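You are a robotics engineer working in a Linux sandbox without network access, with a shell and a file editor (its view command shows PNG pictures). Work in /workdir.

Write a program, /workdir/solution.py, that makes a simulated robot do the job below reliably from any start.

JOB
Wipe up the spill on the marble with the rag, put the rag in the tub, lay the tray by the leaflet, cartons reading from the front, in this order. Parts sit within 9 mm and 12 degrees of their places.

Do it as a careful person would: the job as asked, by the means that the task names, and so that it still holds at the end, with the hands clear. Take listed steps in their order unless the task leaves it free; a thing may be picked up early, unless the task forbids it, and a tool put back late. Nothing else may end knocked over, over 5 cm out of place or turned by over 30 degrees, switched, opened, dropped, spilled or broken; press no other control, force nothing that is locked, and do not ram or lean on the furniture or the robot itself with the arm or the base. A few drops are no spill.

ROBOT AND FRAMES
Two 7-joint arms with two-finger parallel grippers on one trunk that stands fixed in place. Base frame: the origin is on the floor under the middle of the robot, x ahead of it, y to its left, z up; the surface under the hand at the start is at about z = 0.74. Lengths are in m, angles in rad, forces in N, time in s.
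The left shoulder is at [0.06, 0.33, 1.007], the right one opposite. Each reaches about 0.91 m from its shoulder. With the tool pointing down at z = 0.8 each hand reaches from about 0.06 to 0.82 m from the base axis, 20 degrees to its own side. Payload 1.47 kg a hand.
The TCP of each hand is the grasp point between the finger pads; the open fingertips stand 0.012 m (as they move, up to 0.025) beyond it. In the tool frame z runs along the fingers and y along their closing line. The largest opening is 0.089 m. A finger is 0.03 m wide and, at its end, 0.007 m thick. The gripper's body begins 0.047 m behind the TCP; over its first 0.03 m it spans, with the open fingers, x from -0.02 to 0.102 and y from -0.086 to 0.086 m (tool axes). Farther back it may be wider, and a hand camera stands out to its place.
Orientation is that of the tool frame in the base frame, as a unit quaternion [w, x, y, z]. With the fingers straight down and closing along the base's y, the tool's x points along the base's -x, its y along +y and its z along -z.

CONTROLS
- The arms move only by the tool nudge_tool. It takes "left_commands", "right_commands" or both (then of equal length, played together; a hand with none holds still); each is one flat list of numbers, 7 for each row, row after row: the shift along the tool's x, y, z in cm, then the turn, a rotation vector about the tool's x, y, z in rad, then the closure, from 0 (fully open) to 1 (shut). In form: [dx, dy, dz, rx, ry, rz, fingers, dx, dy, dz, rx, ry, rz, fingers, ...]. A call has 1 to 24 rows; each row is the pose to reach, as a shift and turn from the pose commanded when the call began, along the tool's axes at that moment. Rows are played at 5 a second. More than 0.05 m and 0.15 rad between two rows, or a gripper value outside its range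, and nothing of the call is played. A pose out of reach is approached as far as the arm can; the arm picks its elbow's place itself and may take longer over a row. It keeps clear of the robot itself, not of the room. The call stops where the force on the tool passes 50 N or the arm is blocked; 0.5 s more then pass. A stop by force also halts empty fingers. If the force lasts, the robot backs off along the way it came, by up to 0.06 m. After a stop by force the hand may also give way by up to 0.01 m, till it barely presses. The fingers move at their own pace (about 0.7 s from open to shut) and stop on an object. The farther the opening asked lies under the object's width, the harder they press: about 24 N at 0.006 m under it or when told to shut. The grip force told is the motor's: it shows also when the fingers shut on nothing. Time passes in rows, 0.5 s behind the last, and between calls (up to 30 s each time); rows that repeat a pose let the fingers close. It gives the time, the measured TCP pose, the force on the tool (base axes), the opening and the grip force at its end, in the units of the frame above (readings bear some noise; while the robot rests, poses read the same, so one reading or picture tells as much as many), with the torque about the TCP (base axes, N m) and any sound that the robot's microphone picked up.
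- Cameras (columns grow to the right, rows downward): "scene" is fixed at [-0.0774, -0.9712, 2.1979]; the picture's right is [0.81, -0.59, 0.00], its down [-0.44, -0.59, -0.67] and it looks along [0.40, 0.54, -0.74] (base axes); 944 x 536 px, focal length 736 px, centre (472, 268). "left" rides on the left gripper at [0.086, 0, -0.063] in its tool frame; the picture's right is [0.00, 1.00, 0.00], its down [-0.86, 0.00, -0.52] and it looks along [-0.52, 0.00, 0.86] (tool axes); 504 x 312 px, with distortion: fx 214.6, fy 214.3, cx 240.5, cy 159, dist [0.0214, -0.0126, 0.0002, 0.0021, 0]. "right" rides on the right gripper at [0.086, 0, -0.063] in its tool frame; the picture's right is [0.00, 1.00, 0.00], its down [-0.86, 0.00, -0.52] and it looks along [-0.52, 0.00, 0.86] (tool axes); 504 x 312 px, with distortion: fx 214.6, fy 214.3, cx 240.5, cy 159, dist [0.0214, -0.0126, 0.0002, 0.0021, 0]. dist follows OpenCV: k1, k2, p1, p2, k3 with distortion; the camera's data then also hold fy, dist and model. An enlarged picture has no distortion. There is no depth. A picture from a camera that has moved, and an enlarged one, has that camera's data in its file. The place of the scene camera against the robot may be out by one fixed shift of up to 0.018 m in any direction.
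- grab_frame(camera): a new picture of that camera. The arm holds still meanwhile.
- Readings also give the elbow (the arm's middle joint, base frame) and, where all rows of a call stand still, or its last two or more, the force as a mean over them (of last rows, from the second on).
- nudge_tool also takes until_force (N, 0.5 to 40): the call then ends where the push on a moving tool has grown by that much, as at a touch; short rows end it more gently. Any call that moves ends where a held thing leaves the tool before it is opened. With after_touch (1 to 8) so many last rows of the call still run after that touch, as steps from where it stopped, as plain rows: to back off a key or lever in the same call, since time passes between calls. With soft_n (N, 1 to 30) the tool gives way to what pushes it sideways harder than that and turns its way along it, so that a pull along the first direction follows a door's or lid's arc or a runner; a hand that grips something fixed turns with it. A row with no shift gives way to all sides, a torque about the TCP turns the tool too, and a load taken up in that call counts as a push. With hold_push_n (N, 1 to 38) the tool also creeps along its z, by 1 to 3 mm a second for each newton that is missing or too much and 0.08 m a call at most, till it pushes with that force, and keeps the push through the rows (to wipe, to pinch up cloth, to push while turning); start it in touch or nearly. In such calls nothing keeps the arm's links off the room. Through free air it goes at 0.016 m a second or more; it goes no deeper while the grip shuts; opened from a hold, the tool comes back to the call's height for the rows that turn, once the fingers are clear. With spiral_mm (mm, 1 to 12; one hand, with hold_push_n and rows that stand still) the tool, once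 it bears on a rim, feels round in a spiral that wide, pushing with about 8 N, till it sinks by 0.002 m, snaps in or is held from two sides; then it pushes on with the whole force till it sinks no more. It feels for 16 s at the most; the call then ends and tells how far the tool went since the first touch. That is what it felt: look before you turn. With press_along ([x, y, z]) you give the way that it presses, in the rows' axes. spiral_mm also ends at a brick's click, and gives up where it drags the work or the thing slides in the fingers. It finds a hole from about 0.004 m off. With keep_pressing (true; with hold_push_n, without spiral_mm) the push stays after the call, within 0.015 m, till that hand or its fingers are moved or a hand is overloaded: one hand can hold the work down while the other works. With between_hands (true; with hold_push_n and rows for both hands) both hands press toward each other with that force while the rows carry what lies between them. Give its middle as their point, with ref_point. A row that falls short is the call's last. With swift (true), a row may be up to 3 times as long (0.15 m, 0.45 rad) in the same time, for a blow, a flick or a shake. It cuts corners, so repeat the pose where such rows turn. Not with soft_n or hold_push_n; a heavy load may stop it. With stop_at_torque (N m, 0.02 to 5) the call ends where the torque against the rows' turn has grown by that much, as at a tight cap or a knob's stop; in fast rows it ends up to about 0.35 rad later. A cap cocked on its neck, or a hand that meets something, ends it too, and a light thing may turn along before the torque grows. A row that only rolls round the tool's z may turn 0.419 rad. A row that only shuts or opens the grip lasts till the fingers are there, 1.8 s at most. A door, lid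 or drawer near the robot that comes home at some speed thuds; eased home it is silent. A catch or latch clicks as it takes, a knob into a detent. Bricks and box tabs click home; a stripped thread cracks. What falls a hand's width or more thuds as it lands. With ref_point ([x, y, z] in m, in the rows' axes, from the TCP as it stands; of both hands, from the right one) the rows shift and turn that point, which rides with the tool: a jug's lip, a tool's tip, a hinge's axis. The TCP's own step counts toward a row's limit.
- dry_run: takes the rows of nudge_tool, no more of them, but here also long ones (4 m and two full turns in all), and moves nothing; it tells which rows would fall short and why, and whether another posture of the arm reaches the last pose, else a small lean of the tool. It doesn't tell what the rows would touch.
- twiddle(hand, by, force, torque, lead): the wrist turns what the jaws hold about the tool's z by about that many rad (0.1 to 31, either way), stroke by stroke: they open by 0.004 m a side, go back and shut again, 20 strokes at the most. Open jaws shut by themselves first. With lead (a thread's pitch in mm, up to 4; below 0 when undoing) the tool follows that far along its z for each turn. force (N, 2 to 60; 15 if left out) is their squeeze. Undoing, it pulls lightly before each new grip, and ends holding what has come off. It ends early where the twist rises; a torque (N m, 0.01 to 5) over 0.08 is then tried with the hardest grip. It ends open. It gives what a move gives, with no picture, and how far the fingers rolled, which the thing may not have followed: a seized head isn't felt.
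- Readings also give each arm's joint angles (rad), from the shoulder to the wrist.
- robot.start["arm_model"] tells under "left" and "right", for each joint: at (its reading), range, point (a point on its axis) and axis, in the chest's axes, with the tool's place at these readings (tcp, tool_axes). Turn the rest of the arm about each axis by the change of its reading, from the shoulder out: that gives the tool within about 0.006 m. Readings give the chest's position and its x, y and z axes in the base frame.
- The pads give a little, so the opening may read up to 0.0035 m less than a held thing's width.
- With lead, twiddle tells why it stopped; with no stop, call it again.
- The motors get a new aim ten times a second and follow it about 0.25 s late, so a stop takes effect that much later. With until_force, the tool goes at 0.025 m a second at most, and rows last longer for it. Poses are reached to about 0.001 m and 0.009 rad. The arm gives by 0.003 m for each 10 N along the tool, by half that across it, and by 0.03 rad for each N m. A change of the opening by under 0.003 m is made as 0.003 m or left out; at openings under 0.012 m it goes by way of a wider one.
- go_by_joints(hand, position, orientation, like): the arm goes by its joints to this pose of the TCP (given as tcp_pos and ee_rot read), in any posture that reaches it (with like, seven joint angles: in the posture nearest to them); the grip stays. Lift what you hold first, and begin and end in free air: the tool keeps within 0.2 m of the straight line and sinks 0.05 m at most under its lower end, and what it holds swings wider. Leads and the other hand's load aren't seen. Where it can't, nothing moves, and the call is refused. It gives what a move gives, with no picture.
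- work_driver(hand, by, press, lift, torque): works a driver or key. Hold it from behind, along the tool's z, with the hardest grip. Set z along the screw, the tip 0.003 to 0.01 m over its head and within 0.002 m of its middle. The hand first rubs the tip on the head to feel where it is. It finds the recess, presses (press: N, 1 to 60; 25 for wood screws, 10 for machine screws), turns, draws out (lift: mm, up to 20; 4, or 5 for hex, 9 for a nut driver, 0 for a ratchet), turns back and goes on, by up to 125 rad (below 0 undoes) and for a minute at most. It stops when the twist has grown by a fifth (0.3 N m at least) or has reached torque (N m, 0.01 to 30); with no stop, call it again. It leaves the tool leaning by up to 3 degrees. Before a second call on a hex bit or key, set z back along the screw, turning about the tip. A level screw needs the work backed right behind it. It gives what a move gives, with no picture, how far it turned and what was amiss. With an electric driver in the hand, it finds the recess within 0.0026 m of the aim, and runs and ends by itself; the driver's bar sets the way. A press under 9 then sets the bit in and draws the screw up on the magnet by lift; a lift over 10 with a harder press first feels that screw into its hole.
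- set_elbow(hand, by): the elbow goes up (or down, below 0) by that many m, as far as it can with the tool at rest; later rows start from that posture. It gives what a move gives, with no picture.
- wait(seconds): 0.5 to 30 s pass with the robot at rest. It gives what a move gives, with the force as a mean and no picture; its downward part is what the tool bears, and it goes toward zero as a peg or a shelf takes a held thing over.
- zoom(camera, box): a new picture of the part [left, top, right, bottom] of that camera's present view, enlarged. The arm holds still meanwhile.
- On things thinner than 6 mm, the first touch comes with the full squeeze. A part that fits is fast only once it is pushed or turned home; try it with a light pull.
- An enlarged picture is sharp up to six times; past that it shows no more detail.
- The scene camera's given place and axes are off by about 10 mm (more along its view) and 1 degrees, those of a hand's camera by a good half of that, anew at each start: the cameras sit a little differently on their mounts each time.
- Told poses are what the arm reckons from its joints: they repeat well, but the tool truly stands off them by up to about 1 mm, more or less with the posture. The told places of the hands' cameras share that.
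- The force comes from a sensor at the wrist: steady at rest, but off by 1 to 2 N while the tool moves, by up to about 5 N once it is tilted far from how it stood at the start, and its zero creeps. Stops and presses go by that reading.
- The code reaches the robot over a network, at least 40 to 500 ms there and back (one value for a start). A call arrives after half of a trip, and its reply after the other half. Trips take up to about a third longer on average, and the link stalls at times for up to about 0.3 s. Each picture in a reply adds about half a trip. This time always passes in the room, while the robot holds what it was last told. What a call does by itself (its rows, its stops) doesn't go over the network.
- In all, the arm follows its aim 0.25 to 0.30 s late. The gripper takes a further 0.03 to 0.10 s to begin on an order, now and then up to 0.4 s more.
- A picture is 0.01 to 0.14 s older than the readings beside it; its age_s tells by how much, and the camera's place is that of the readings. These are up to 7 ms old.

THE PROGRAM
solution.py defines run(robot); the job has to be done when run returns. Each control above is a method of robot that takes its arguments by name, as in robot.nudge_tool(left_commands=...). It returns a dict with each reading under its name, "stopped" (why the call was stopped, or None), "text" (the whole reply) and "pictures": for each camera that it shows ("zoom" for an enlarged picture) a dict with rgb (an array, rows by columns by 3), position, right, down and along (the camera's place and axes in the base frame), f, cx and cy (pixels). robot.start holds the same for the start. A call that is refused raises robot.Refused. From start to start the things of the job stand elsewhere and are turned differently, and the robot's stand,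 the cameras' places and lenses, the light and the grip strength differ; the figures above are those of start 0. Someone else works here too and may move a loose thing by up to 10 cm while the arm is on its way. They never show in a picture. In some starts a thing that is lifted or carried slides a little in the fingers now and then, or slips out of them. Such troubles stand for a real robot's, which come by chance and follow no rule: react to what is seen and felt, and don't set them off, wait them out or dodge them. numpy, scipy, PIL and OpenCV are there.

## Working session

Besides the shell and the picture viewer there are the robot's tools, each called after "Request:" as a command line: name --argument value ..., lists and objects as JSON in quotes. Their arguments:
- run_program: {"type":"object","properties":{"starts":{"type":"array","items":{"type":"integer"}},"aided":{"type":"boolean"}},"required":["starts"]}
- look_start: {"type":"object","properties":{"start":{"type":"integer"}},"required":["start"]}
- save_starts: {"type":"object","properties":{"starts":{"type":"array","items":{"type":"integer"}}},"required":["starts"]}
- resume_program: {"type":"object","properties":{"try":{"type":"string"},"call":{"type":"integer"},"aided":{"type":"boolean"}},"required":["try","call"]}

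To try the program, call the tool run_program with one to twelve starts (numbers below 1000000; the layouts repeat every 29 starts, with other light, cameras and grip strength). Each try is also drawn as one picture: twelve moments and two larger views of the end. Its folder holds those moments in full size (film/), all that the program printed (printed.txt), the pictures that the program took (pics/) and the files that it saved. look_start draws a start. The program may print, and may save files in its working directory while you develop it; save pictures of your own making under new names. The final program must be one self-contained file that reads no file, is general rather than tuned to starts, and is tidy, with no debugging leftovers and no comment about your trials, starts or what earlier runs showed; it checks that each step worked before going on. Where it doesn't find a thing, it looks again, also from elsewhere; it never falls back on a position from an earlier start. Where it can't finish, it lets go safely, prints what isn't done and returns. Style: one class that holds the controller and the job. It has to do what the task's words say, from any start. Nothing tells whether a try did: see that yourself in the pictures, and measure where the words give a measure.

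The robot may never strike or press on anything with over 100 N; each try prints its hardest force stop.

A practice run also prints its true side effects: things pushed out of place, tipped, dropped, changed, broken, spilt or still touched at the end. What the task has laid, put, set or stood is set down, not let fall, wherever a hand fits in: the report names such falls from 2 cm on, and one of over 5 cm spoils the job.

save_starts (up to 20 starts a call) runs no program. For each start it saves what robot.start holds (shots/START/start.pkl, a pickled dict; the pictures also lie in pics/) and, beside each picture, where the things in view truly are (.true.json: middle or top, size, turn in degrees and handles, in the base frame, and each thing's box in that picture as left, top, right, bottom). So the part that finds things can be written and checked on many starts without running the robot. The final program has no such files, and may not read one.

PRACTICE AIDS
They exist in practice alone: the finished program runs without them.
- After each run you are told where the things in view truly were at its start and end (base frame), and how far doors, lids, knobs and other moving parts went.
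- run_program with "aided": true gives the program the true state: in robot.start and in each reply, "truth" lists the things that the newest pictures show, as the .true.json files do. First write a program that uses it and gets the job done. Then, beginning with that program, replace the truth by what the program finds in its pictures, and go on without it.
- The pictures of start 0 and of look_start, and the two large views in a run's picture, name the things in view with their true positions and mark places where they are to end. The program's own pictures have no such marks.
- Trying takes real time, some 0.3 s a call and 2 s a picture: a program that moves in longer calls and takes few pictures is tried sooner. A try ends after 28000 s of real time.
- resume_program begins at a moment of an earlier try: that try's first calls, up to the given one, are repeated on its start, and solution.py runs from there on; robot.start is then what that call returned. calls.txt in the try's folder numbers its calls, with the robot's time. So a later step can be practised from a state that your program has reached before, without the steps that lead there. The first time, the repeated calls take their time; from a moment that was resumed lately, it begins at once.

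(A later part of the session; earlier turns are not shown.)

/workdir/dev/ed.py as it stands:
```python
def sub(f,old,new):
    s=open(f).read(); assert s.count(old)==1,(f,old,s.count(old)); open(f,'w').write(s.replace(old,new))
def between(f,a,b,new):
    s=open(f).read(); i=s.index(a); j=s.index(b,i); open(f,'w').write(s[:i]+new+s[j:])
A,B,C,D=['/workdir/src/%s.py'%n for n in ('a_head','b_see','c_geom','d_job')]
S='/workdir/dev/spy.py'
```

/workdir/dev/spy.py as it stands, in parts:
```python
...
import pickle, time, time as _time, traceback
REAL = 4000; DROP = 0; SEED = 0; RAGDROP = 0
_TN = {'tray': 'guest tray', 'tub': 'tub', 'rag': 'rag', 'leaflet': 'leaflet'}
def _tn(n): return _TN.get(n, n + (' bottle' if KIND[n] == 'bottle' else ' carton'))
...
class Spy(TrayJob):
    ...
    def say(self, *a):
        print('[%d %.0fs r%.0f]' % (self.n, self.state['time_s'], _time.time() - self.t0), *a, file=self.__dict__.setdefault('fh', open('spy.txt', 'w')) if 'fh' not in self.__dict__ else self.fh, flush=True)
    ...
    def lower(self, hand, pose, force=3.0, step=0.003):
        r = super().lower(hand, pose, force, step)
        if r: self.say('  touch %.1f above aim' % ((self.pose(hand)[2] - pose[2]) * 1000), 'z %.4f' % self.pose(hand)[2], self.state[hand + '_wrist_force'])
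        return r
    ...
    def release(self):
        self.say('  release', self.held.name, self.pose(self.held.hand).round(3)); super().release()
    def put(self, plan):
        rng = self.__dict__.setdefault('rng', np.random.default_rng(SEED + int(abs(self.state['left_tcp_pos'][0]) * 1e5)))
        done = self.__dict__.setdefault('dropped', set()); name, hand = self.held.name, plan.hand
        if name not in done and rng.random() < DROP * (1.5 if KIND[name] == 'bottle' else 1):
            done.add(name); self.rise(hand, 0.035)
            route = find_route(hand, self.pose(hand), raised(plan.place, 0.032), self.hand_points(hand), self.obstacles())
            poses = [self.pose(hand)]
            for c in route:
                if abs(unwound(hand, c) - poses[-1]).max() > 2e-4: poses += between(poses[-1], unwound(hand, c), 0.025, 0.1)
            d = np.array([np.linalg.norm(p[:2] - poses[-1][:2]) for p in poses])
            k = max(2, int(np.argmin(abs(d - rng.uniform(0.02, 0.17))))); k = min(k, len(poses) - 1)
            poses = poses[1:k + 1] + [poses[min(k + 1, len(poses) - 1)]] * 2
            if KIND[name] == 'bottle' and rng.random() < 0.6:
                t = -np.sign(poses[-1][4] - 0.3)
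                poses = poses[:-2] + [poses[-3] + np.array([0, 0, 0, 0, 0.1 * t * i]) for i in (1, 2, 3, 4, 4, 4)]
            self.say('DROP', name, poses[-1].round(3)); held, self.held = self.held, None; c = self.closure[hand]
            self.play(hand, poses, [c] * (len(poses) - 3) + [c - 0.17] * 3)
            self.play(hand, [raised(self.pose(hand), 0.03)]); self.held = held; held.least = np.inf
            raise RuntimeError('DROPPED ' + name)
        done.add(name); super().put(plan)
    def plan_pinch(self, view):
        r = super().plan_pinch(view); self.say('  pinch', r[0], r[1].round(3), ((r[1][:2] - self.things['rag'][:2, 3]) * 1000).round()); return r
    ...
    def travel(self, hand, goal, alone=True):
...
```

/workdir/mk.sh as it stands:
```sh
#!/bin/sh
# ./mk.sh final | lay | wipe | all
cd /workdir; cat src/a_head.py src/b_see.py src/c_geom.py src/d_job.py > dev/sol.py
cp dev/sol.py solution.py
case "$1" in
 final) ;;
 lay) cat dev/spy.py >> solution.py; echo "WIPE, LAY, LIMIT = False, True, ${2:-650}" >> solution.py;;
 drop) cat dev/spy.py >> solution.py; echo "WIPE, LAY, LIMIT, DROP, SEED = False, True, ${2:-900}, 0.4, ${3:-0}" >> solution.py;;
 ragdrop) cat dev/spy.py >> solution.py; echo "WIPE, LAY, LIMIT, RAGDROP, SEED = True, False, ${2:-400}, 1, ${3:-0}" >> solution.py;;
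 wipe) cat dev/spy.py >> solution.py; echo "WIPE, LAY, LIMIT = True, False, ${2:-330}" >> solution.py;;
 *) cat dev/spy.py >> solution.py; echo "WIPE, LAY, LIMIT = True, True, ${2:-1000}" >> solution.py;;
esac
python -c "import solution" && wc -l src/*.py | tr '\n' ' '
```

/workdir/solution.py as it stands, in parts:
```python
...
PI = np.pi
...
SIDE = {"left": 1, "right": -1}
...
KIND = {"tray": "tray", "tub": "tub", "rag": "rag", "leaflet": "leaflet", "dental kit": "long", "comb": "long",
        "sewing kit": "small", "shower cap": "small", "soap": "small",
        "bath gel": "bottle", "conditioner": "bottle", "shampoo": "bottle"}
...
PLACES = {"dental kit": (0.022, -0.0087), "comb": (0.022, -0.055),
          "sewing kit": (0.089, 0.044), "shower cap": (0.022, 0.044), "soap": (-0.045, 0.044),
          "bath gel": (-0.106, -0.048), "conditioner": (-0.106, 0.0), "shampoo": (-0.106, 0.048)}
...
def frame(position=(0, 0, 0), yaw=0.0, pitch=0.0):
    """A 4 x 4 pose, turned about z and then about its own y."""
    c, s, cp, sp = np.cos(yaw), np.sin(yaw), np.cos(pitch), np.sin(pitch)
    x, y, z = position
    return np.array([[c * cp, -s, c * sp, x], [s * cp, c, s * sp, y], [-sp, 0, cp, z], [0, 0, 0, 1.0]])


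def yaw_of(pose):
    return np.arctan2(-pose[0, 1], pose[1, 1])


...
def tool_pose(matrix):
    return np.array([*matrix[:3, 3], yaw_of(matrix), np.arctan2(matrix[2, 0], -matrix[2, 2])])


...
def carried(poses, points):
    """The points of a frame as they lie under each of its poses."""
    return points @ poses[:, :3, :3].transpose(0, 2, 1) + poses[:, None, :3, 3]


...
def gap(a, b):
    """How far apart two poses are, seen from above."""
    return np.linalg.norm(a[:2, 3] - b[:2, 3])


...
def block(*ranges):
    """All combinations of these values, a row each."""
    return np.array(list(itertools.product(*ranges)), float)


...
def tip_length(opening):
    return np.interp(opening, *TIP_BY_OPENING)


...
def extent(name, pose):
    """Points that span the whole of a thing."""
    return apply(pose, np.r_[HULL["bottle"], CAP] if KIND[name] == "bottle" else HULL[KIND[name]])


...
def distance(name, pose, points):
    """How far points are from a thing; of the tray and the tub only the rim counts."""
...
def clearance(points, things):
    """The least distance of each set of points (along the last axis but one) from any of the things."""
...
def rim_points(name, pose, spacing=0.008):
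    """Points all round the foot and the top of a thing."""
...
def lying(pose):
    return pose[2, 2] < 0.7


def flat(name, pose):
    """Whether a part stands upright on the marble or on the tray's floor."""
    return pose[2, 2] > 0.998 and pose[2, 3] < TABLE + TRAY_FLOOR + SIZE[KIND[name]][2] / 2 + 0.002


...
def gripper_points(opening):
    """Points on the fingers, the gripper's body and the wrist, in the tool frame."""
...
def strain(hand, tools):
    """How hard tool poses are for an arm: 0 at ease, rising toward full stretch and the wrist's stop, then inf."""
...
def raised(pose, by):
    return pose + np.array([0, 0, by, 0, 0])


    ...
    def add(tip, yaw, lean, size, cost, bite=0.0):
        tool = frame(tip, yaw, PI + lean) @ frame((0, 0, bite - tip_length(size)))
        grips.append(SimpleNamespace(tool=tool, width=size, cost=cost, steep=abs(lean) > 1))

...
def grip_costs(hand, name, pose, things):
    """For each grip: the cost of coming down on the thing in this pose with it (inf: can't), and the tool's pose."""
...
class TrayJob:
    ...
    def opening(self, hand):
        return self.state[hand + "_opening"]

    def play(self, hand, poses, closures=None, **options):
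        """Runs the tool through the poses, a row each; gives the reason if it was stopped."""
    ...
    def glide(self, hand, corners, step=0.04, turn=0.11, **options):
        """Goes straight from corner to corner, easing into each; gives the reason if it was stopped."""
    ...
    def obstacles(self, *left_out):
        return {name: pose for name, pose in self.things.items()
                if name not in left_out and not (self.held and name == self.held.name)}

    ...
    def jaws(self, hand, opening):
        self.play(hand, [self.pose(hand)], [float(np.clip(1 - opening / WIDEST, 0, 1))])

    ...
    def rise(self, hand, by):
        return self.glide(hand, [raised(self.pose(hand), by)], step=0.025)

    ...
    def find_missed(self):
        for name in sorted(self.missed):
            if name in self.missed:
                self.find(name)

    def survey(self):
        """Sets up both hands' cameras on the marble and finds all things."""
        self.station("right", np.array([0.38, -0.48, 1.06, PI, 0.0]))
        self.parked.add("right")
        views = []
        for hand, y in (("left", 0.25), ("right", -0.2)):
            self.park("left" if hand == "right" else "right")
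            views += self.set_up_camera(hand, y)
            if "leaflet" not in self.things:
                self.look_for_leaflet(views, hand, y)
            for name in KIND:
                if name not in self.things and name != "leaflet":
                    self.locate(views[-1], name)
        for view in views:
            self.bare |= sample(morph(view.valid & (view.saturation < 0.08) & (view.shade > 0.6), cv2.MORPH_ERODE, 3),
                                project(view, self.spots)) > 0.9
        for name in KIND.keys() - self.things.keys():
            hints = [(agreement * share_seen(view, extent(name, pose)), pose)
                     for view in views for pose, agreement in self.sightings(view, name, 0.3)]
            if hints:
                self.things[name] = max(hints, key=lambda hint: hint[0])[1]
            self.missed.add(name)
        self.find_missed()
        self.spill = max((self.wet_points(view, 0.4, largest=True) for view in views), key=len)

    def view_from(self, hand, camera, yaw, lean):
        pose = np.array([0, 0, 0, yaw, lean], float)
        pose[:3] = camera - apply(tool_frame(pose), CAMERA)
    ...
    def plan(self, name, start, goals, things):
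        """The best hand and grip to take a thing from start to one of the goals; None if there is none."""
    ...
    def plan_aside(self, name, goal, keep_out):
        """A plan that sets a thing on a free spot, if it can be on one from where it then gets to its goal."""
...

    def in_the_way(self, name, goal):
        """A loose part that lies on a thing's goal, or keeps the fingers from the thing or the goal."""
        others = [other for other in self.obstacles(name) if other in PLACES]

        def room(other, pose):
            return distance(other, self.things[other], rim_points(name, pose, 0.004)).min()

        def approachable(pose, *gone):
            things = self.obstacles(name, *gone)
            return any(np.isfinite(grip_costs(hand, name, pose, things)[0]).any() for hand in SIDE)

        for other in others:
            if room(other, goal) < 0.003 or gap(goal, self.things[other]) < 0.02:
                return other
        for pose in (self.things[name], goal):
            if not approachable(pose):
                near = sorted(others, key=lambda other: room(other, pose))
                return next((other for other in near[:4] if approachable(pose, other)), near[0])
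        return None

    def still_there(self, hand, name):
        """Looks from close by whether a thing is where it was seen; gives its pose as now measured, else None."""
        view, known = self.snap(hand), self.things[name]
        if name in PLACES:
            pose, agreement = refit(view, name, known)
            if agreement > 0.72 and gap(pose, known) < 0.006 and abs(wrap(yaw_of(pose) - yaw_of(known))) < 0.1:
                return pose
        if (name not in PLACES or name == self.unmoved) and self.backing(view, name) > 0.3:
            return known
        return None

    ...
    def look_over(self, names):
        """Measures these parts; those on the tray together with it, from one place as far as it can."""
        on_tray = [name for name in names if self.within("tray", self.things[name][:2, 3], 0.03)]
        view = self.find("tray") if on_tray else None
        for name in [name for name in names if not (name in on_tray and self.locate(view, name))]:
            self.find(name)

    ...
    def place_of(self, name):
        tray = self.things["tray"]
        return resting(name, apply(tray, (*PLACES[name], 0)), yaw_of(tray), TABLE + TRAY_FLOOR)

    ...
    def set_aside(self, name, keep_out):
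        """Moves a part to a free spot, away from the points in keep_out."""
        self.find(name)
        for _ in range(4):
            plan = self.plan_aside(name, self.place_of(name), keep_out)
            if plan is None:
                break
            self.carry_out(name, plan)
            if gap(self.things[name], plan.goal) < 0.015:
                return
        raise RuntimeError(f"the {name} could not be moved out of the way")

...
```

```bash
cd /workdir && cat > tmp/e1.py <<'E'
from ed import *
sub(S,'RAGDROP = 0\n','RAGDROP = 0; SLID = 0\n')
sub(S,'''        if name not in done and rng.random() < DROP''','''        if SLID and KIND[name] == 'bottle' and not plan.grip.steep and rng.random() < SLID:
            by = rng.choice([0.015, 0.024, 0.029]); held, self.held = self.held, None
            self.jaws(hand, 0.03); self.rise(hand, by); self.jaws(hand, 0.015); self.say('SLID', name, by, self.opening(hand)); print('SLID', name, by); self.held = held
        if name not in done and rng.random() < DROP''')
sub('/workdir/mk.sh',' wipe) cat',''' slide) cat dev/spy.py >> solution.py; echo "WIPE, LAY, LIMIT, SLID, SEED = False, True, ${2:-900}, 0.7, ${3:-0}" >> solution.py;;
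 wipe) cat''')
E
PYTHONPATH=dev python tmp/e1.py; ./mk.sh slide 700 0
```

```text
  244 src/a_head.py   334 src/b_see.py   250 src/c_geom.py   831 src/d_job.py  1659 total 
```

Request:
run_program --starts '[137,117,131,140,127,134]' --aided true

```text
start 137: the program ran to its end; ended at 342 s after 230 calls; force stops 0; side effects: none; picture: runs/026_start137/film.png
truly, at the start (base frame, m): rag middle [0.558, -0.302, 0.751], its own corners [[0.521, -0.237, 0.743], [0.513, -0.254, 0.745], [0.494, -0.254, 0.743], [0.511, -0.241, 0.758]], 30% lying open; tub top [0.728, -0.35, 0.744], turned -90.0 degrees; guest tray middle [0.64, 0.095, 0.748], turned -82.0 degrees; dental kit carton middle [0.443, 0.409, 0.749], turned -55.0 degrees; comb carton middle [0.595, 0.372, 0.749], turned -79.0 degrees; soap carton middle [0.785, 0.362, 0.749], turned -54.0 degrees; shower cap carton middle [0.684, 0.311, 0.749], turned -80.0 degrees; sewing kit carton middle [0.69, 0.412, 0.749], turned -71.0 degrees; shampoo bottle middle [0.697, -0.155, 0.769], turned 107.0 degrees; conditioner bottle middle [0.632, -0.105, 0.769], turned -35.0 degrees; bath gel bottle middle [0.783, 0.195, 0.769], turned 50.0 degrees
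truly, at the end (base frame, m): rag middle [0.558, -0.302, 0.751], its own corners [[0.521, -0.237, 0.743], [0.513, -0.254, 0.745], [0.494, -0.254, 0.743], [0.511, -0.241, 0.758]], 30% lying open; tub top [0.728, -0.35, 0.744], turned -90.0 degrees; guest tray middle [0.64, 0.095, 0.748], turned -82.0 degrees; dental kit carton middle [0.635, 0.072, 0.752], turned -82.0 degrees; comb carton middle [0.589, 0.065, 0.752], turned -82.0 degrees; soap carton middle [0.677, 0.145, 0.752], turned -82.0 degrees; shower cap carton middle [0.687, 0.079, 0.752], turned -83.0 degrees; sewing kit carton middle [0.696, 0.012, 0.752], turned -82.0 degrees; shampoo bottle middle [0.674, 0.204, 0.772], turned 64.0 degrees; conditioner bottle middle [0.626, 0.199, 0.772], turned 24.0 degrees; bath gel bottle middle [0.578, 0.195, 0.772], turned -18.0 degrees
done: finding the things
done: wiping up the spill
done: putting the rag in the tub
the dental kit is in its place
the comb is in its place
the sewing kit is in its place
the shower cap is in its place
the soap is in its place
the bath gel is in its place
SLID conditioner 0.024
the conditioner is in its place
SLID shampoo 0.029
the shampoo is in its place
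done: laying the tray
TRUE -82.0 dental 0,1 0 t0 | comb 1,0 0 t0 | sewing 1,-0 0 t0 | shower 0,0 -1 t0 | soap 1,-0 0 t0 | bath g -2,1  t0 | condit 1,1  t0 | shampo 3,1  t0
calls 230 pics 84 sim 342.0 real 306

start 117: the program ran to its end; ended at 444 s after 317 calls; force stops 0; side effects: none; picture: runs/026_start117/film.png
truly, at the start (base frame, m): rag middle [0.558, -0.202, 0.751], its own corners [[0.521, -0.138, 0.743], [0.513, -0.154, 0.745], [0.494, -0.155, 0.743], [0.511, -0.142, 0.758]], 30% lying open; tub top [0.728, -0.25, 0.744], turned -90.0 degrees; guest tray middle [0.618, 0.202, 0.748], turned -87.0 degrees; dental kit carton middle [0.44, 0.47, 0.749], turned -119.0 degrees; comb carton middle [0.572, 0.535, 0.749], turned -62.0 degrees; soap carton middle [0.755, 0.558, 0.749], turned 164.0 degrees; shower cap carton middle [0.674, 0.414, 0.749], turned -93.0 degrees; sewing kit carton middle [0.758, 0.433, 0.749], turned -111.0 degrees; shampoo bottle middle [0.77, 0.229, 0.769], turned 53.0 degrees; conditioner bottle middle [0.756, 0.037, 0.769], turned 91.0 degrees; bath gel bottle middle [0.723, -0.004, 0.769], turned 18.0 degrees; tub middle [0.728, -0.25, 0.76], turned -90.0 degrees
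truly, at the end (base frame, m): rag middle [0.558, -0.202, 0.751], its own corners [[0.521, -0.138, 0.743], [0.513, -0.154, 0.745], [0.494, -0.155, 0.743], [0.511, -0.142, 0.758]], 30% lying open; guest tray middle [0.617, 0.202, 0.748], turned -87.0 degrees; dental kit carton middle [0.609, 0.181, 0.752], turned -87.0 degrees; comb carton middle [0.563, 0.176, 0.752], turned -87.0 degrees; soap carton middle [0.658, 0.249, 0.752], turned -87.0 degrees; shower cap carton middle [0.663, 0.179, 0.752], turned -86.0 degrees; sewing kit carton middle [0.666, 0.113, 0.752], turned -86.0 degrees; shampoo bottle middle [0.66, 0.31, 0.772], turned 65.0 degrees; conditioner bottle middle [0.612, 0.308, 0.772], turned 104.0 degrees; bath gel bottle middle [0.563, 0.305, 0.772], turned 51.0 degrees
done: finding the things
done: wiping up the spill
done: putting the rag in the tub
the dental kit is in its place
the comb is in its place
the sewing kit is in its place
the shower cap is in its place
the soap slipped out of the hand
the soap slipped out of the hand
the soap is in its place
the bath gel is in its place
the conditioner is in its place
the shampoo is in its place
done: laying the tray
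TRUE -87.0 dental -1,-0 0 t0 | comb 1,-0 0 t0 | sewing 2,0 1 t0 | shower 3,1 1 t0 | soap 0,-1 0 t0 | bath g 0,-1  t0 | condit -0,1  t0 | shampo 0,1  t0
calls 317 pics 123 sim 444.0 real 391

start 131: the program ran to its end; ended at 543 s after 313 calls; force stops 0; side effects: none; picture: runs/026_start131/film.png
truly, at the start (base frame, m): rag middle [0.558, -0.302, 0.751], its own corners [[0.521, -0.237, 0.743], [0.513, -0.254, 0.745], [0.494, -0.254, 0.743], [0.511, -0.241, 0.758]], 30% lying open; tub top [0.728, -0.35, 0.744], turned -90.0 degrees; guest tray middle [0.593, 0.138, 0.748], turned 158.0 degrees; dental kit carton middle [0.473, 0.418, 0.749], turned -118.0 degrees; comb carton middle [0.566, 0.426, 0.749], turned -94.0 degrees; soap carton middle [0.767, 0.427, 0.749], turned -109.0 degrees; shower cap carton middle [0.675, 0.358, 0.749], turned -92.0 degrees; sewing kit carton middle [0.76, 0.332, 0.749], turned -126.0 degrees; shampoo bottle middle [0.605, -0.112, 0.769], turned -38.0 degrees; conditioner bottle middle [0.734, -0.059, 0.769], turned -63.0 degrees; bath gel bottle middle [0.71, -0.142, 0.769], turned -133.0 degrees; tub middle [0.728, -0.35, 0.76], turned -90.0 degrees
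truly, at the end (base frame, m): rag middle [0.558, -0.302, 0.751], its own corners [[0.521, -0.237, 0.743], [0.513, -0.254, 0.745], [0.494, -0.254, 0.743], [0.511, -0.241, 0.758]], 30% lying open; tub top [0.728, -0.35, 0.744], turned -90.0 degrees; guest tray middle [0.593, 0.138, 0.748], turned 90.0 degrees; dental kit carton middle [0.585, 0.115, 0.752], turned -90.0 degrees; comb carton middle [0.539, 0.115, 0.752], turned -90.0 degrees; soap carton middle [0.637, 0.183, 0.752], turned -90.0 degrees; shower cap carton middle [0.636, 0.116, 0.752], turned -89.0 degrees; sewing kit carton middle [0.638, 0.047, 0.752], turned -90.0 degrees; shampoo bottle middle [0.641, 0.244, 0.772], turned 6.0 degrees; conditioner bottle middle [0.593, 0.245, 0.772], turned -126.0 degrees; bath gel bottle middle [0.545, 0.244, 0.772], turned -84.0 degrees
done: finding the things
done: wiping up the spill
done: putting the rag in the tub
the dental kit is in its place
the comb is in its place
the sewing kit is in its place
the shower cap is in its place
the soap is in its place
the bath gel is in its place
SLID conditioner 0.029
the conditioner is in its place
SLID shampoo 0.015
the shampoo slipped out of the hand
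the shampoo is in its place
done: laying the tray
TRUE 90.0 dental 1,1 0 t0 | comb 1,1 0 t0 | sewing 2,1 0 t0 | shower 0,-1 1 t0 | soap 0,0 0 t0 | bath g 0,0  t0 | condit -1,0  t0 | shampo 0,0  t0
calls 313 pics 105 sim 542.7 real 420

start 140: the program ran to its end; ended at 371 s after 260 calls; force stops 0; side effects: none; picture: runs/026_start140/film.png
truly, at the start (base frame, m): rag middle [0.558, -0.352, 0.751], its own corners [[0.521, -0.287, 0.743], [0.513, -0.304, 0.745], [0.494, -0.304, 0.743], [0.511, -0.291, 0.758]], 30% lying open; tub top [0.728, -0.4, 0.744], turned -90.0 degrees; guest tray middle [0.611, 0.079, 0.748], turned 173.0 degrees; dental kit carton middle [0.478, 0.336, 0.749], turned 92.0 degrees; comb carton middle [0.55, 0.306, 0.749], turned -86.0 degrees; soap carton middle [0.705, 0.425, 0.749], turned -50.0 degrees; shower cap carton middle [0.634, 0.294, 0.749], turned -111.0 degrees; sewing kit carton middle [0.748, 0.323, 0.749], turned -70.0 degrees; shampoo bottle middle [0.648, -0.075, 0.769], turned -98.0 degrees; conditioner bottle middle [0.759, -0.127, 0.769], turned 174.0 degrees; bath gel bottle middle [0.662, -0.235, 0.769], turned 13.0 degrees
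truly, at the end (base frame, m): rag middle [0.558, -0.352, 0.751], its own corners [[0.521, -0.287, 0.743], [0.513, -0.304, 0.745], [0.494, -0.304, 0.743], [0.511, -0.291, 0.758]], 30% lying open; tub top [0.728, -0.4, 0.744], turned -90.0 degrees; guest tray middle [0.521, 0.018, 0.748], turned -90.0 degrees; dental kit carton middle [0.513, -0.002, 0.752], turned -89.0 degrees; comb carton middle [0.466, -0.005, 0.752], turned -89.0 degrees; soap carton middle [0.567, 0.063, 0.752], turned -89.0 degrees; shower cap carton middle [0.566, -0.004, 0.752], turned -89.0 degrees; sewing kit carton middle [0.568, -0.073, 0.752], turned -89.0 degrees; shampoo bottle middle [0.57, 0.125, 0.772], turned -88.0 degrees; conditioner bottle middle [0.521, 0.125, 0.772], turned -76.0 degrees; bath gel bottle middle [0.471, 0.123, 0.772], turned 4.0 degrees
done: finding the things
done: wiping up the spill
done: putting the rag in the tub
the dental kit is in its place
the comb is in its place
the sewing kit is in its place
the shower cap is in its place
the soap is in its place
SLID bath gel 0.015
the bath gel is in its place
SLID conditioner 0.029
the conditioner is in its place
SLID shampoo 0.015
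the shampoo is in its place
done: laying the tray
TRUE -90.0 dental -2,1 1 t0 | comb 1,0 1 t0 | sewing 2,3 1 t0 | shower 0,1 1 t0 | soap 0,2 1 t0 | bath g 1,-2  t0 | condit -1,0  t0 | shampo -1,1  t0
calls 260 pics 87 sim 371.4 real 328

start 127: the program ran to its end; ended at 432 s after 269 calls; force stops 0; side effects: none; picture: runs/026_start127/film.png
truly, at the start (base frame, m): rag middle [0.558, -0.352, 0.751], its own corners [[0.521, -0.287, 0.743], [0.513, -0.304, 0.745], [0.494, -0.304, 0.743], [0.511, -0.291, 0.758]], 30% lying open; tub top [0.728, -0.4, 0.744], turned -90.0 degrees; guest tray middle [0.61, 0.058, 0.748], turned 52.0 degrees; dental kit carton middle [0.472, 0.361, 0.749], turned -81.0 degrees; comb carton middle [0.59, 0.392, 0.749], turned -81.0 degrees; soap carton middle [0.67, 0.441, 0.749], turned -86.0 degrees; shower cap carton middle [0.668, 0.273, 0.749], turned -95.0 degrees; sewing kit carton middle [0.733, 0.352, 0.749], turned -79.0 degrees; shampoo bottle middle [0.631, -0.158, 0.769], turned -161.0 degrees; conditioner bottle middle [0.674, -0.218, 0.769], turned 102.0 degrees; bath gel bottle middle [0.821, 0.042, 0.769], turned 71.0 degrees
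truly, at the end (base frame, m): rag middle [0.558, -0.352, 0.751], its own corners [[0.521, -0.287, 0.743], [0.513, -0.304, 0.745], [0.494, -0.304, 0.743], [0.511, -0.291, 0.758]], 30% lying open; tub top [0.728, -0.4, 0.744], turned -90.0 degrees; guest tray middle [0.61, 0.052, 0.748], turned 85.0 degrees; dental kit carton middle [0.599, 0.03, 0.752], turned -95.0 degrees; comb carton middle [0.553, 0.033, 0.752], turned -95.0 degrees; soap carton middle [0.657, 0.093, 0.752], turned -95.0 degrees; shower cap carton middle [0.651, 0.022, 0.752], turned -94.0 degrees; sewing kit carton middle [0.646, -0.042, 0.752], turned -94.0 degrees; shampoo bottle middle [0.665, 0.155, 0.772], turned -76.0 degrees; conditioner bottle middle [0.619, 0.157, 0.772], turned 128.0 degrees; bath gel bottle middle [0.571, 0.16, 0.772], turned 97.0 degrees
done: finding the things
done: wiping up the spill
done: putting the rag in the tub
the dental kit is in its place
the comb is in its place
the sewing kit is in its place
the shower cap is in its place
the soap is in its place
SLID bath gel 0.024
the bath gel is in its place
SLID conditioner 0.029
the conditioner is in its place
SLID shampoo 0.015
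the shampoo is in its place
done: laying the tray
TRUE 85.0 dental 1,-0 0 t0 | comb 2,-0 0 t0 | sewing 2,0 1 t0 | shower 4,-1 1 t0 | soap 0,-1 0 t0 | bath g 2,-0  t0 | condit 1,-0  t0 | shampo -1,-2  t0
calls 269 pics 93 sim 431.9 real 348

start 134: the program ran to its end; ended at 457 s after 279 calls; force stops 0; side effects: none; picture: runs/026_start134/film.png
truly, at the start (base frame, m): rag middle [0.558, -0.302, 0.751], its own corners [[0.521, -0.237, 0.743], [0.513, -0.254, 0.745], [0.494, -0.254, 0.743], [0.511, -0.241, 0.758]], 30% lying open; tub top [0.728, -0.35, 0.744], turned -90.0 degrees; guest tray middle [0.635, 0.106, 0.748], turned 62.0 degrees; dental kit carton middle [0.414, 0.332, 0.749], turned -115.0 degrees; comb carton middle [0.557, 0.388, 0.749], turned -72.0 degrees; soap carton middle [0.694, 0.503, 0.749], turned -64.0 degrees; shower cap carton middle [0.712, 0.326, 0.749], turned -75.0 degrees; sewing kit carton middle [0.774, 0.414, 0.749], turned -84.0 degrees; shampoo bottle middle [0.66, -0.2, 0.769], turned 130.0 degrees; conditioner bottle middle [0.756, -0.172, 0.769], turned 113.0 degrees; bath gel bottle middle [0.706, -0.116, 0.769], turned -149.0 degrees; tub middle [0.728, -0.35, 0.76], turned -90.0 degrees
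truly, at the end (base frame, m): rag middle [0.558, -0.302, 0.751], its own corners [[0.521, -0.237, 0.743], [0.513, -0.254, 0.745], [0.494, -0.254, 0.743], [0.511, -0.241, 0.758]], 30% lying open; tub top [0.728, -0.35, 0.744], turned -90.0 degrees; guest tray middle [0.638, 0.098, 0.748], turned 85.0 degrees; dental kit carton middle [0.628, 0.076, 0.752], turned -95.0 degrees; comb carton middle [0.58, 0.079, 0.752], turned -95.0 degrees; soap carton middle [0.684, 0.139, 0.752], turned -94.0 degrees; shower cap carton middle [0.68, 0.072, 0.752], turned -94.0 degrees; sewing kit carton middle [0.674, 0.004, 0.752], turned -95.0 degrees; shampoo bottle middle [0.696, 0.2, 0.772], turned 74.0 degrees; conditioner bottle middle [0.646, 0.203, 0.772], turned -162.0 degrees; bath gel bottle middle [0.598, 0.208, 0.772], turned -103.0 degrees
done: finding the things
done: wiping up the spill
done: putting the rag in the tub
the dental kit is in its place
the comb is in its place
the sewing kit is in its place
the shower cap is in its place
the soap is in its place
SLID bath gel 0.015
the bath gel is in its place
SLID conditioner 0.024
the conditioner is in its place
SLID shampoo 0.029
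the shampoo is in its place
done: laying the tray
TRUE 85.0 dental 1,1 0 t0 | comb 2,-1 0 t0 | sewing 2,0 0 t0 | shower 0,0 1 t0 | soap 0,-2 1 t0 | bath g -0,-1  t0 | condit 1,-1  t0 | shampo -1,1  t0
calls 279 pics 99 sim 457.1 real 379
```

```bash
cd /workdir && cat > tmp/e1.py <<'E'
from ed import *
between(D,'    def in_the_way(self, name, goal):','    def still_there','''    def approachable(self, name, pose, *gone):
        """Whether a hand can get its fingers round a part in this pose, once the things named are gone."""
        things = self.obstacles(name, *gone)
        return any(np.isfinite(grip_costs(hand, name, pose, things)[0]).any() for hand in SIDE)

    def in_the_way(self, name, goal):
        """A loose part that lies on a thing's goal, or keeps the fingers from the thing or the goal."""
        others = [other for other in self.obstacles(name) if other in PLACES]

        def room(other, pose):
            return distance(other, self.things[other], rim_points(name, pose, 0.004)).min()

        for other in others:
            if room(other, goal) < 0.003 or gap(goal, self.things[other]) < 0.02:
                return other
        for pose in (self.things[name], goal):
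            if not self.approachable(name, pose):
                near = sorted(others, key=lambda other: room(other, pose))
                return next((other for other in near[:4] if self.approachable(name, pose, other)), near[0])
        return None

    def plan_drag(self, name):
        """How to draw a part into the open with the fingertips on its top: (hand, tool pose, shift), or None."""
        pose, things = self.things[name], self.obstacles(name)
        top = (*pose[:2, 3], extent(name, pose)[:, 2].max())
        for reach, angle in block((0.015, 0.03, 0.05), yaw_of(pose) + np.arange(8) * PI / 4):
            track = np.linspace((0, 0, 0), (reach * np.cos(angle), reach * np.sin(angle), 0), 6)[:, None]
            room = clearance(rim_points(name, pose, 0.004) + track, things)
            if room.min() < min(room[0] - 0.001, 0.003) or not self.approachable(name, frame(track[-1, 0]) @ pose):
                continue
            for lean, hand, yaw in itertools.product((0, 0.25, 0.45, 0.65), SIDE, PI + np.array([0, 0.8, -0.8])):
                tool = frame(top, yaw, PI + lean) @ frame((0.015 * (lean > 0), 0, -tip_length(0)))
                tools = np.array([frame(shift) @ tool for shift in (*track[:, 0], (0, 0, 0.09))])
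                if strain(hand, tools).max() < 1 and clearance(carried(tools, gripper_points(0)), things).min() > 0.004:
                    return hand, tool_pose(tool), np.r_[track[-1, 0], 0, 0]
        return None

    def drag_free(self, name):
        """Draws a part that lies wedged in to where it can be gripped; False if there is no need or no way."""
        pose = self.things[name]
        level = lying(pose) if KIND[name] == "bottle" else flat(name, pose)
        plan = level and not self.approachable(name, pose) and self.plan_drag(name)
        if not plan:
            return False
        hand, press, shift = plan
        self.travel(hand, raised(press, 0.09))
        if self.still_there(hand, name) is not None:
            self.jaws(hand, 0.0)
            self.glide(hand, [raised(press, 0.012)], step=0.02)
            if self.lower(hand, raised(press, -0.006), step=0.0015):
                press = raised(self.pose(hand), -0.001)
                self.play(hand, [press] + between(press, press + shift, 0.004))
            self.rise(hand, 0.09)
        self.look_over([name])
        self.unmoved = name if gap(self.things[name], pose) < 0.004 else None
        return True

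''')
sub(D,'''        for _ in range(4):
            plan = self.plan_aside(name, self.place_of(name), keep_out)
''','''        for _ in range(5):
            if self.drag_free(name):
                continue
            plan = self.plan_aside(name, self.place_of(name), keep_out)
''')
sub(D,'''            self.find_missed()
            goal = self.place_of(name)
''','''            self.find_missed()
            if attempt % 3 < 2 and self.drag_free(name):
                continue
            goal = self.place_of(name)
''')
sub(S,'''    def plan_pinch(self''','''    def plan_drag(self, name):
        r = super().plan_drag(name); self.say('DRAG', name, r and (r[0], r[1].round(3), r[2].round(3))); print('DRAG', name, bool(r)); return r
    def plan_pinch(self''')
sub(S,'SLID = 0\n','SLID = 0; WEDGE = 0\n')
sub(S,'''        if SLID and''','''        if WEDGE and name not in done and name in ('comb', 'shower cap', 'soap') and rng.random() < WEDGE * (1 if name == 'comb' else 0.5):
            done.add(name); self.rise(hand, 0.035); T = self.things['tray']
            d = {'comb': (rng.uniform(-0.01, 0.01), 0.0165), 'shower cap': (0.013, -0.0105), 'soap': (0.013, -0.0105)}[name]
            p = plan.place + np.r_[T[:2, :2] @ d, 0, 0, 0]
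            self.travel(hand, raised(p, 0.035)); self.glide(hand, [raised(p, 0.015)], step=0.01); self.say('WEDGE', name); print('WEDGE', name); self.release(); return
        if SLID and''')
sub('/workdir/mk.sh',' wipe) cat',''' wedge) cat dev/spy.py >> solution.py; echo "WIPE, LAY, LIMIT, WEDGE, SEED = False, True, ${2:-900}, 1, ${3:-0}" >> solution.py;;
 wipe) cat''')
E
PYTHONPATH=dev python tmp/e1.py; ./mk.sh wedge 600 0
```

```text
  244 src/a_head.py   334 src/b_see.py   250 src/c_geom.py   872 src/d_job.py  1700 total 
```

Request:
run_program --starts '[126,129,135,133]' --aided true

```text
start 126: the program ran to its end; ended at 397 s after 278 calls; force stops 0; side effects: none; picture: runs/027_start126/film.png
truly, at the start (base frame, m): rag middle [0.558, -0.302, 0.751], its own corners [[0.521, -0.237, 0.743], [0.513, -0.254, 0.745], [0.494, -0.254, 0.743], [0.511, -0.241, 0.758]], 30% lying open; tub top [0.728, -0.35, 0.744], turned -90.0 degrees; guest tray middle [0.636, 0.084, 0.748], turned -94.0 degrees; dental kit carton middle [0.508, 0.436, 0.749], turned -87.0 degrees; comb carton middle [0.582, 0.44, 0.749], turned -103.0 degrees; soap carton middle [0.782, 0.463, 0.749], turned -37.0 degrees; shower cap carton middle [0.674, 0.328, 0.749], turned -71.0 degrees; sewing kit carton middle [0.755, 0.379, 0.749], turned -101.0 degrees; shampoo bottle middle [0.781, 0.086, 0.769], turned 101.0 degrees; conditioner bottle middle [0.753, 0.266, 0.769], turned -77.0 degrees; bath gel bottle middle [0.729, -0.167, 0.769], turned -38.0 degrees
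truly, at the end (base frame, m): rag middle [0.558, -0.302, 0.751], its own corners [[0.521, -0.237, 0.743], [0.513, -0.254, 0.745], [0.494, -0.254, 0.743], [0.511, -0.241, 0.758]], 30% lying open; tub top [0.728, -0.35, 0.744], turned -90.0 degrees; guest tray middle [0.636, 0.084, 0.748], turned -94.0 degrees; dental kit carton middle [0.624, 0.063, 0.752], turned -94.0 degrees; comb carton middle [0.579, 0.066, 0.752], turned -94.0 degrees; soap carton middle [0.682, 0.125, 0.752], turned -94.0 degrees; shower cap carton middle [0.678, 0.059, 0.752], turned -94.0 degrees; sewing kit carton middle [0.673, -0.008, 0.752], turned -94.0 degrees; shampoo bottle middle [0.69, 0.187, 0.772], turned 106.0 degrees; conditioner bottle middle [0.643, 0.191, 0.772], turned -71.0 degrees; bath gel bottle middle [0.595, 0.193, 0.772], turned 9.0 degrees
done: finding the things
done: wiping up the spill
done: putting the rag in the tub
the dental kit is in its place
WEDGE comb
DRAG comb True
the comb is in its place
the sewing kit is in its place
the shower cap is in its place
the soap is in its place
the bath gel is in its place
the conditioner is in its place
the shampoo is in its place
done: laying the tray
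TRUE -94.0 dental -0,-2 0 t0 | comb -0,-1 0 t0 | sewing 0,-1 0 t0 | shower 0,-0 0 t0 | soap 1,-1 0 t0 | bath g 0,-1  t0 | condit -1,-0  t0 | shampo -1,-1  t0
calls 278 pics 103 sim 396.6 real 362

start 129: the program ran to its end; ended at 503 s after 361 calls; force stops 0; side effects: none; picture: runs/027_start129/film.png
truly, at the start (base frame, m): rag middle [0.558, -0.302, 0.751], its own corners [[0.521, -0.237, 0.743], [0.513, -0.254, 0.745], [0.494, -0.254, 0.743], [0.511, -0.241, 0.758]], 30% lying open; tub top [0.728, -0.35, 0.744], turned -90.0 degrees; guest tray middle [0.652, 0.119, 0.748], turned -99.0 degrees; dental kit carton middle [0.512, 0.446, 0.749], turned -82.0 degrees; comb carton middle [0.614, 0.4, 0.749], turned -89.0 degrees; soap carton middle [0.77, 0.401, 0.749], turned -86.0 degrees; shower cap carton middle [0.708, 0.321, 0.749], turned -97.0 degrees; sewing kit carton middle [0.68, 0.447, 0.749], turned -84.0 degrees; shampoo bottle middle [0.684, -0.166, 0.769], turned -42.0 degrees; conditioner bottle middle [0.595, -0.111, 0.769], turned 103.0 degrees; bath gel bottle middle [0.695, -0.093, 0.769], turned -159.0 degrees; tub middle [0.728, -0.35, 0.76], turned -90.0 degrees; leaflet middle [0.936, 0.131, 0.873], turned -100.0 degrees
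truly, at the end (base frame, m): rag middle [0.558, -0.302, 0.751], its own corners [[0.521, -0.237, 0.743], [0.513, -0.254, 0.745], [0.494, -0.254, 0.743], [0.511, -0.241, 0.758]], 30% lying open; tub top [0.728, -0.35, 0.744], turned -90.0 degrees; guest tray middle [0.653, 0.119, 0.748], turned -99.0 degrees; dental kit carton middle [0.641, 0.1, 0.752], turned -98.0 degrees; comb carton middle [0.595, 0.106, 0.752], turned -99.0 degrees; soap carton middle [0.702, 0.157, 0.752], turned -99.0 degrees; shower cap carton middle [0.692, 0.089, 0.752], turned -99.0 degrees; sewing kit carton middle [0.682, 0.025, 0.752], turned -99.0 degrees; shampoo bottle middle [0.716, 0.216, 0.772], turned -19.0 degrees; conditioner bottle middle [0.668, 0.224, 0.772], turned 125.0 degrees; bath gel bottle middle [0.62, 0.229, 0.772], turned -77.0 degrees
done: finding the things
done: wiping up the spill
done: putting the rag in the tub
the dental kit is in its place
WEDGE comb
DRAG comb True
the comb is in its place
the sewing kit is in its place
WEDGE shower cap
DRAG shower cap True
the shower cap is in its place
WEDGE soap
DRAG soap True
the soap is in its place
the bath gel is in its place
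the conditioner is in its place
the shampoo is in its place
the shower cap is in its place
done: laying the tray
TRUE -99.0 dental -1,-0 1 t0 | comb -0,-0 0 t0 | sewing -1,-1 0 t0 | shower 2,-1 0 t0 | soap -0,-2 0 t0 | bath g 3,-2  t0 | condit -0,-2  t0 | shampo 0,-1  t0
calls 361 pics 138 sim 502.5 real 447

start 135: the program ran to its end; ended at 397 s after 262 calls; force stops 0; side effects: none; picture: runs/027_start135/film.png
truly, at the start (base frame, m): rag middle [0.608, -0.252, 0.751], its own corners [[0.571, -0.187, 0.743], [0.563, -0.204, 0.745], [0.544, -0.204, 0.743], [0.561, -0.191, 0.758]], 30% lying open; tub top [0.778, -0.3, 0.744], turned -90.0 degrees; guest tray middle [0.659, 0.159, 0.748], turned -97.0 degrees; dental kit carton middle [0.574, 0.468, 0.749], turned -76.0 degrees; comb carton middle [0.661, 0.432, 0.749], turned -88.0 degrees; soap carton middle [0.738, 0.553, 0.749], turned -127.0 degrees; shower cap carton middle [0.746, 0.374, 0.749], turned -95.0 degrees; sewing kit carton middle [0.839, 0.451, 0.749], turned -96.0 degrees; shampoo bottle middle [0.653, -0.125, 0.769], turned 72.0 degrees; conditioner bottle middle [0.615, -0.07, 0.769], turned -15.0 degrees; bath gel bottle middle [0.743, -0.079, 0.769], turned -107.0 degrees
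truly, at the end (base frame, m): rag middle [0.608, -0.252, 0.751], its own corners [[0.571, -0.187, 0.743], [0.563, -0.204, 0.745], [0.544, -0.204, 0.743], [0.561, -0.191, 0.758]], 30% lying open; tub top [0.778, -0.3, 0.744], turned -90.0 degrees; guest tray middle [0.66, 0.159, 0.748], turned -97.0 degrees; dental kit carton middle [0.649, 0.138, 0.752], turned -97.0 degrees; comb carton middle [0.603, 0.143, 0.752], turned -96.0 degrees; soap carton middle [0.709, 0.198, 0.752], turned -96.0 degrees; shower cap carton middle [0.701, 0.131, 0.752], turned -96.0 degrees; sewing kit carton middle [0.693, 0.064, 0.752], turned -96.0 degrees; shampoo bottle middle [0.72, 0.257, 0.772], turned 95.0 degrees; conditioner bottle middle [0.673, 0.264, 0.772], turned -12.0 degrees; bath gel bottle middle [0.624, 0.269, 0.772], turned -24.0 degrees
done: finding the things
done: wiping up the spill
done: putting the rag in the tub
the dental kit is in its place
WEDGE comb
DRAG comb True
the comb is in its place
the sewing kit is in its place
the shower cap is in its place
the soap is in its place
the bath gel is in its place
the conditioner is in its place
the shampoo is in its place
done: laying the tray
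TRUE -97.0 dental 0,0 0 t0 | comb 1,0 1 t0 | sewing 1,0 1 t0 | shower 1,0 1 t0 | soap 0,-0 1 t0 | bath g 1,-1  t0 | condit 0,0  t0 | shampo 1,-0  t0
calls 262 pics 101 sim 397.1 real 363

start 133: the program ran to its end; ended at 392 s after 259 calls; force stops 0; side effects: none; picture: runs/027_start133/film.png
truly, at the start (base frame, m): rag middle [0.558, -0.302, 0.751], its own corners [[0.521, -0.237, 0.743], [0.513, -0.254, 0.745], [0.494, -0.254, 0.743], [0.511, -0.241, 0.758]], 30% lying open; tub top [0.728, -0.35, 0.744], turned -90.0 degrees; guest tray middle [0.622, 0.094, 0.748], turned -77.0 degrees; dental kit carton middle [0.428, 0.314, 0.749], turned -118.0 degrees; comb carton middle [0.576, 0.432, 0.749], turned -72.0 degrees; soap carton middle [0.714, 0.508, 0.749], turned -102.0 degrees; shower cap carton middle [0.754, 0.336, 0.749], turned -85.0 degrees; sewing kit carton middle [0.753, 0.418, 0.749], turned -116.0 degrees; shampoo bottle middle [0.587, -0.118, 0.769], turned 30.0 degrees; conditioner bottle middle [0.71, -0.221, 0.769], turned 134.0 degrees; bath gel bottle middle [0.795, -0.057, 0.769], turned 94.0 degrees; tub middle [0.728, -0.35, 0.76], turned -90.0 degrees
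truly, at the end (base frame, m): rag middle [0.558, -0.302, 0.751], its own corners [[0.521, -0.237, 0.743], [0.513, -0.254, 0.745], [0.494, -0.254, 0.743], [0.511, -0.241, 0.758]], 30% lying open; guest tray middle [0.622, 0.094, 0.748], turned -77.0 degrees; dental kit carton middle [0.619, 0.071, 0.752], turned -76.0 degrees; comb carton middle [0.575, 0.06, 0.752], turned -76.0 degrees; soap carton middle [0.654, 0.147, 0.752], turned -76.0 degrees; shower cap carton middle [0.672, 0.081, 0.752], turned -76.0 degrees; sewing kit carton middle [0.686, 0.017, 0.752], turned -76.0 degrees; shampoo bottle middle [0.645, 0.209, 0.772], turned 73.0 degrees; conditioner bottle middle [0.598, 0.199, 0.772], turned 177.0 degrees; bath gel bottle middle [0.551, 0.186, 0.772], turned 158.0 degrees
done: finding the things
done: wiping up the spill
done: putting the rag in the tub
the dental kit is in its place
WEDGE comb
DRAG comb True
the comb is in its place
the sewing kit is in its place
the shower cap is in its place
the soap is in its place
the bath gel is in its place
the conditioner is in its place
the shampoo is in its place
done: laying the tray
TRUE -77.0 dental -0,1 1 t0 | comb 1,2 1 t0 | sewing 0,1 1 t0 | shower 2,2 1 t0 | soap 1,-1 1 t0 | bath g 0,-0  t0 | condit -2,0  t0 | shampo -1,0  t0
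calls 259 pics 88 sim 391.7 real 351
```

```bash
cd /workdir && ./mk.sh lay 800
```

```text
  244 src/a_head.py   334 src/b_see.py   250 src/c_geom.py   872 src/d_job.py  1700 total 
```

Request:
resume_program --try "024_start137" --call 294 --aided true

```text
start 137: the program ran to its end; ended at 1086 s after 412 calls; force stops 0; side effects: none; picture: runs/028_start137/film.png
truly, at the start (base frame, m): rag middle [0.558, -0.302, 0.751], its own corners [[0.521, -0.237, 0.743], [0.513, -0.254, 0.745], [0.494, -0.254, 0.743], [0.511, -0.241, 0.758]], 30% lying open; tub top [0.728, -0.35, 0.744], turned -90.0 degrees; guest tray middle [0.64, 0.095, 0.748], turned -82.0 degrees; dental kit carton middle [0.443, 0.409, 0.749], turned -55.0 degrees; comb carton middle [0.595, 0.372, 0.749], turned -79.0 degrees; soap carton middle [0.785, 0.362, 0.749], turned -54.0 degrees; shower cap carton middle [0.684, 0.311, 0.749], turned -80.0 degrees; sewing kit carton middle [0.69, 0.412, 0.749], turned -71.0 degrees; shampoo bottle middle [0.697, -0.155, 0.769], turned 107.0 degrees; conditioner bottle middle [0.632, -0.105, 0.769], turned -35.0 degrees; bath gel bottle middle [0.783, 0.195, 0.769], turned 50.0 degrees
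truly, at the end (base frame, m): rag middle [0.732, -0.352, 0.764], its own corners [[0.709, -0.327, 0.747], [0.699, -0.309, 0.747], [0.671, -0.305, 0.747], [0.687, -0.296, 0.751]], 23% lying open; tub top [0.728, -0.35, 0.744], turned -90.0 degrees; guest tray middle [0.63, -0.054, 0.748], turned -100.0 degrees; dental kit carton middle [0.621, -0.075, 0.752], turned -101.0 degrees; comb carton middle [0.573, -0.067, 0.752], turned -100.0 degrees; soap carton middle [0.681, -0.02, 0.752], turned -100.0 degrees; shower cap carton middle [0.67, -0.084, 0.752], turned -100.0 degrees; sewing kit carton middle [0.659, -0.148, 0.752], turned -100.0 degrees; shampoo bottle middle [0.695, 0.041, 0.772], turned -135.0 degrees; conditioner bottle middle [0.649, 0.05, 0.772], turned -55.0 degrees; bath gel bottle middle [0.605, 0.059, 0.772], turned -29.0 degrees
done: finding the things
done: wiping up the spill
done: putting the rag in the tub
DRAG dental kit False
DRAG dental kit False
DRAG dental kit True
DRAG dental kit True
the dental kit is in its place
the comb is in its place
the sewing kit is in its place
the shower cap is in its place
the soap is in its place
the bath gel is in its place
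the conditioner is in its place
the shampoo slipped out of the hand
the shampoo is in its place
done: laying the tray
TRUE -100.0 dental 0,3 -1 t0 | comb 1,1 0 t0 | sewing -1,1 0 t0 | shower 1,1 0 t0 | soap 3,0 0 t0 | bath g -1,4  t0 | condit 0,1  t0 | shampo 1,-0  t0
calls 412 pics 147 sim 1085.7 real 519
```

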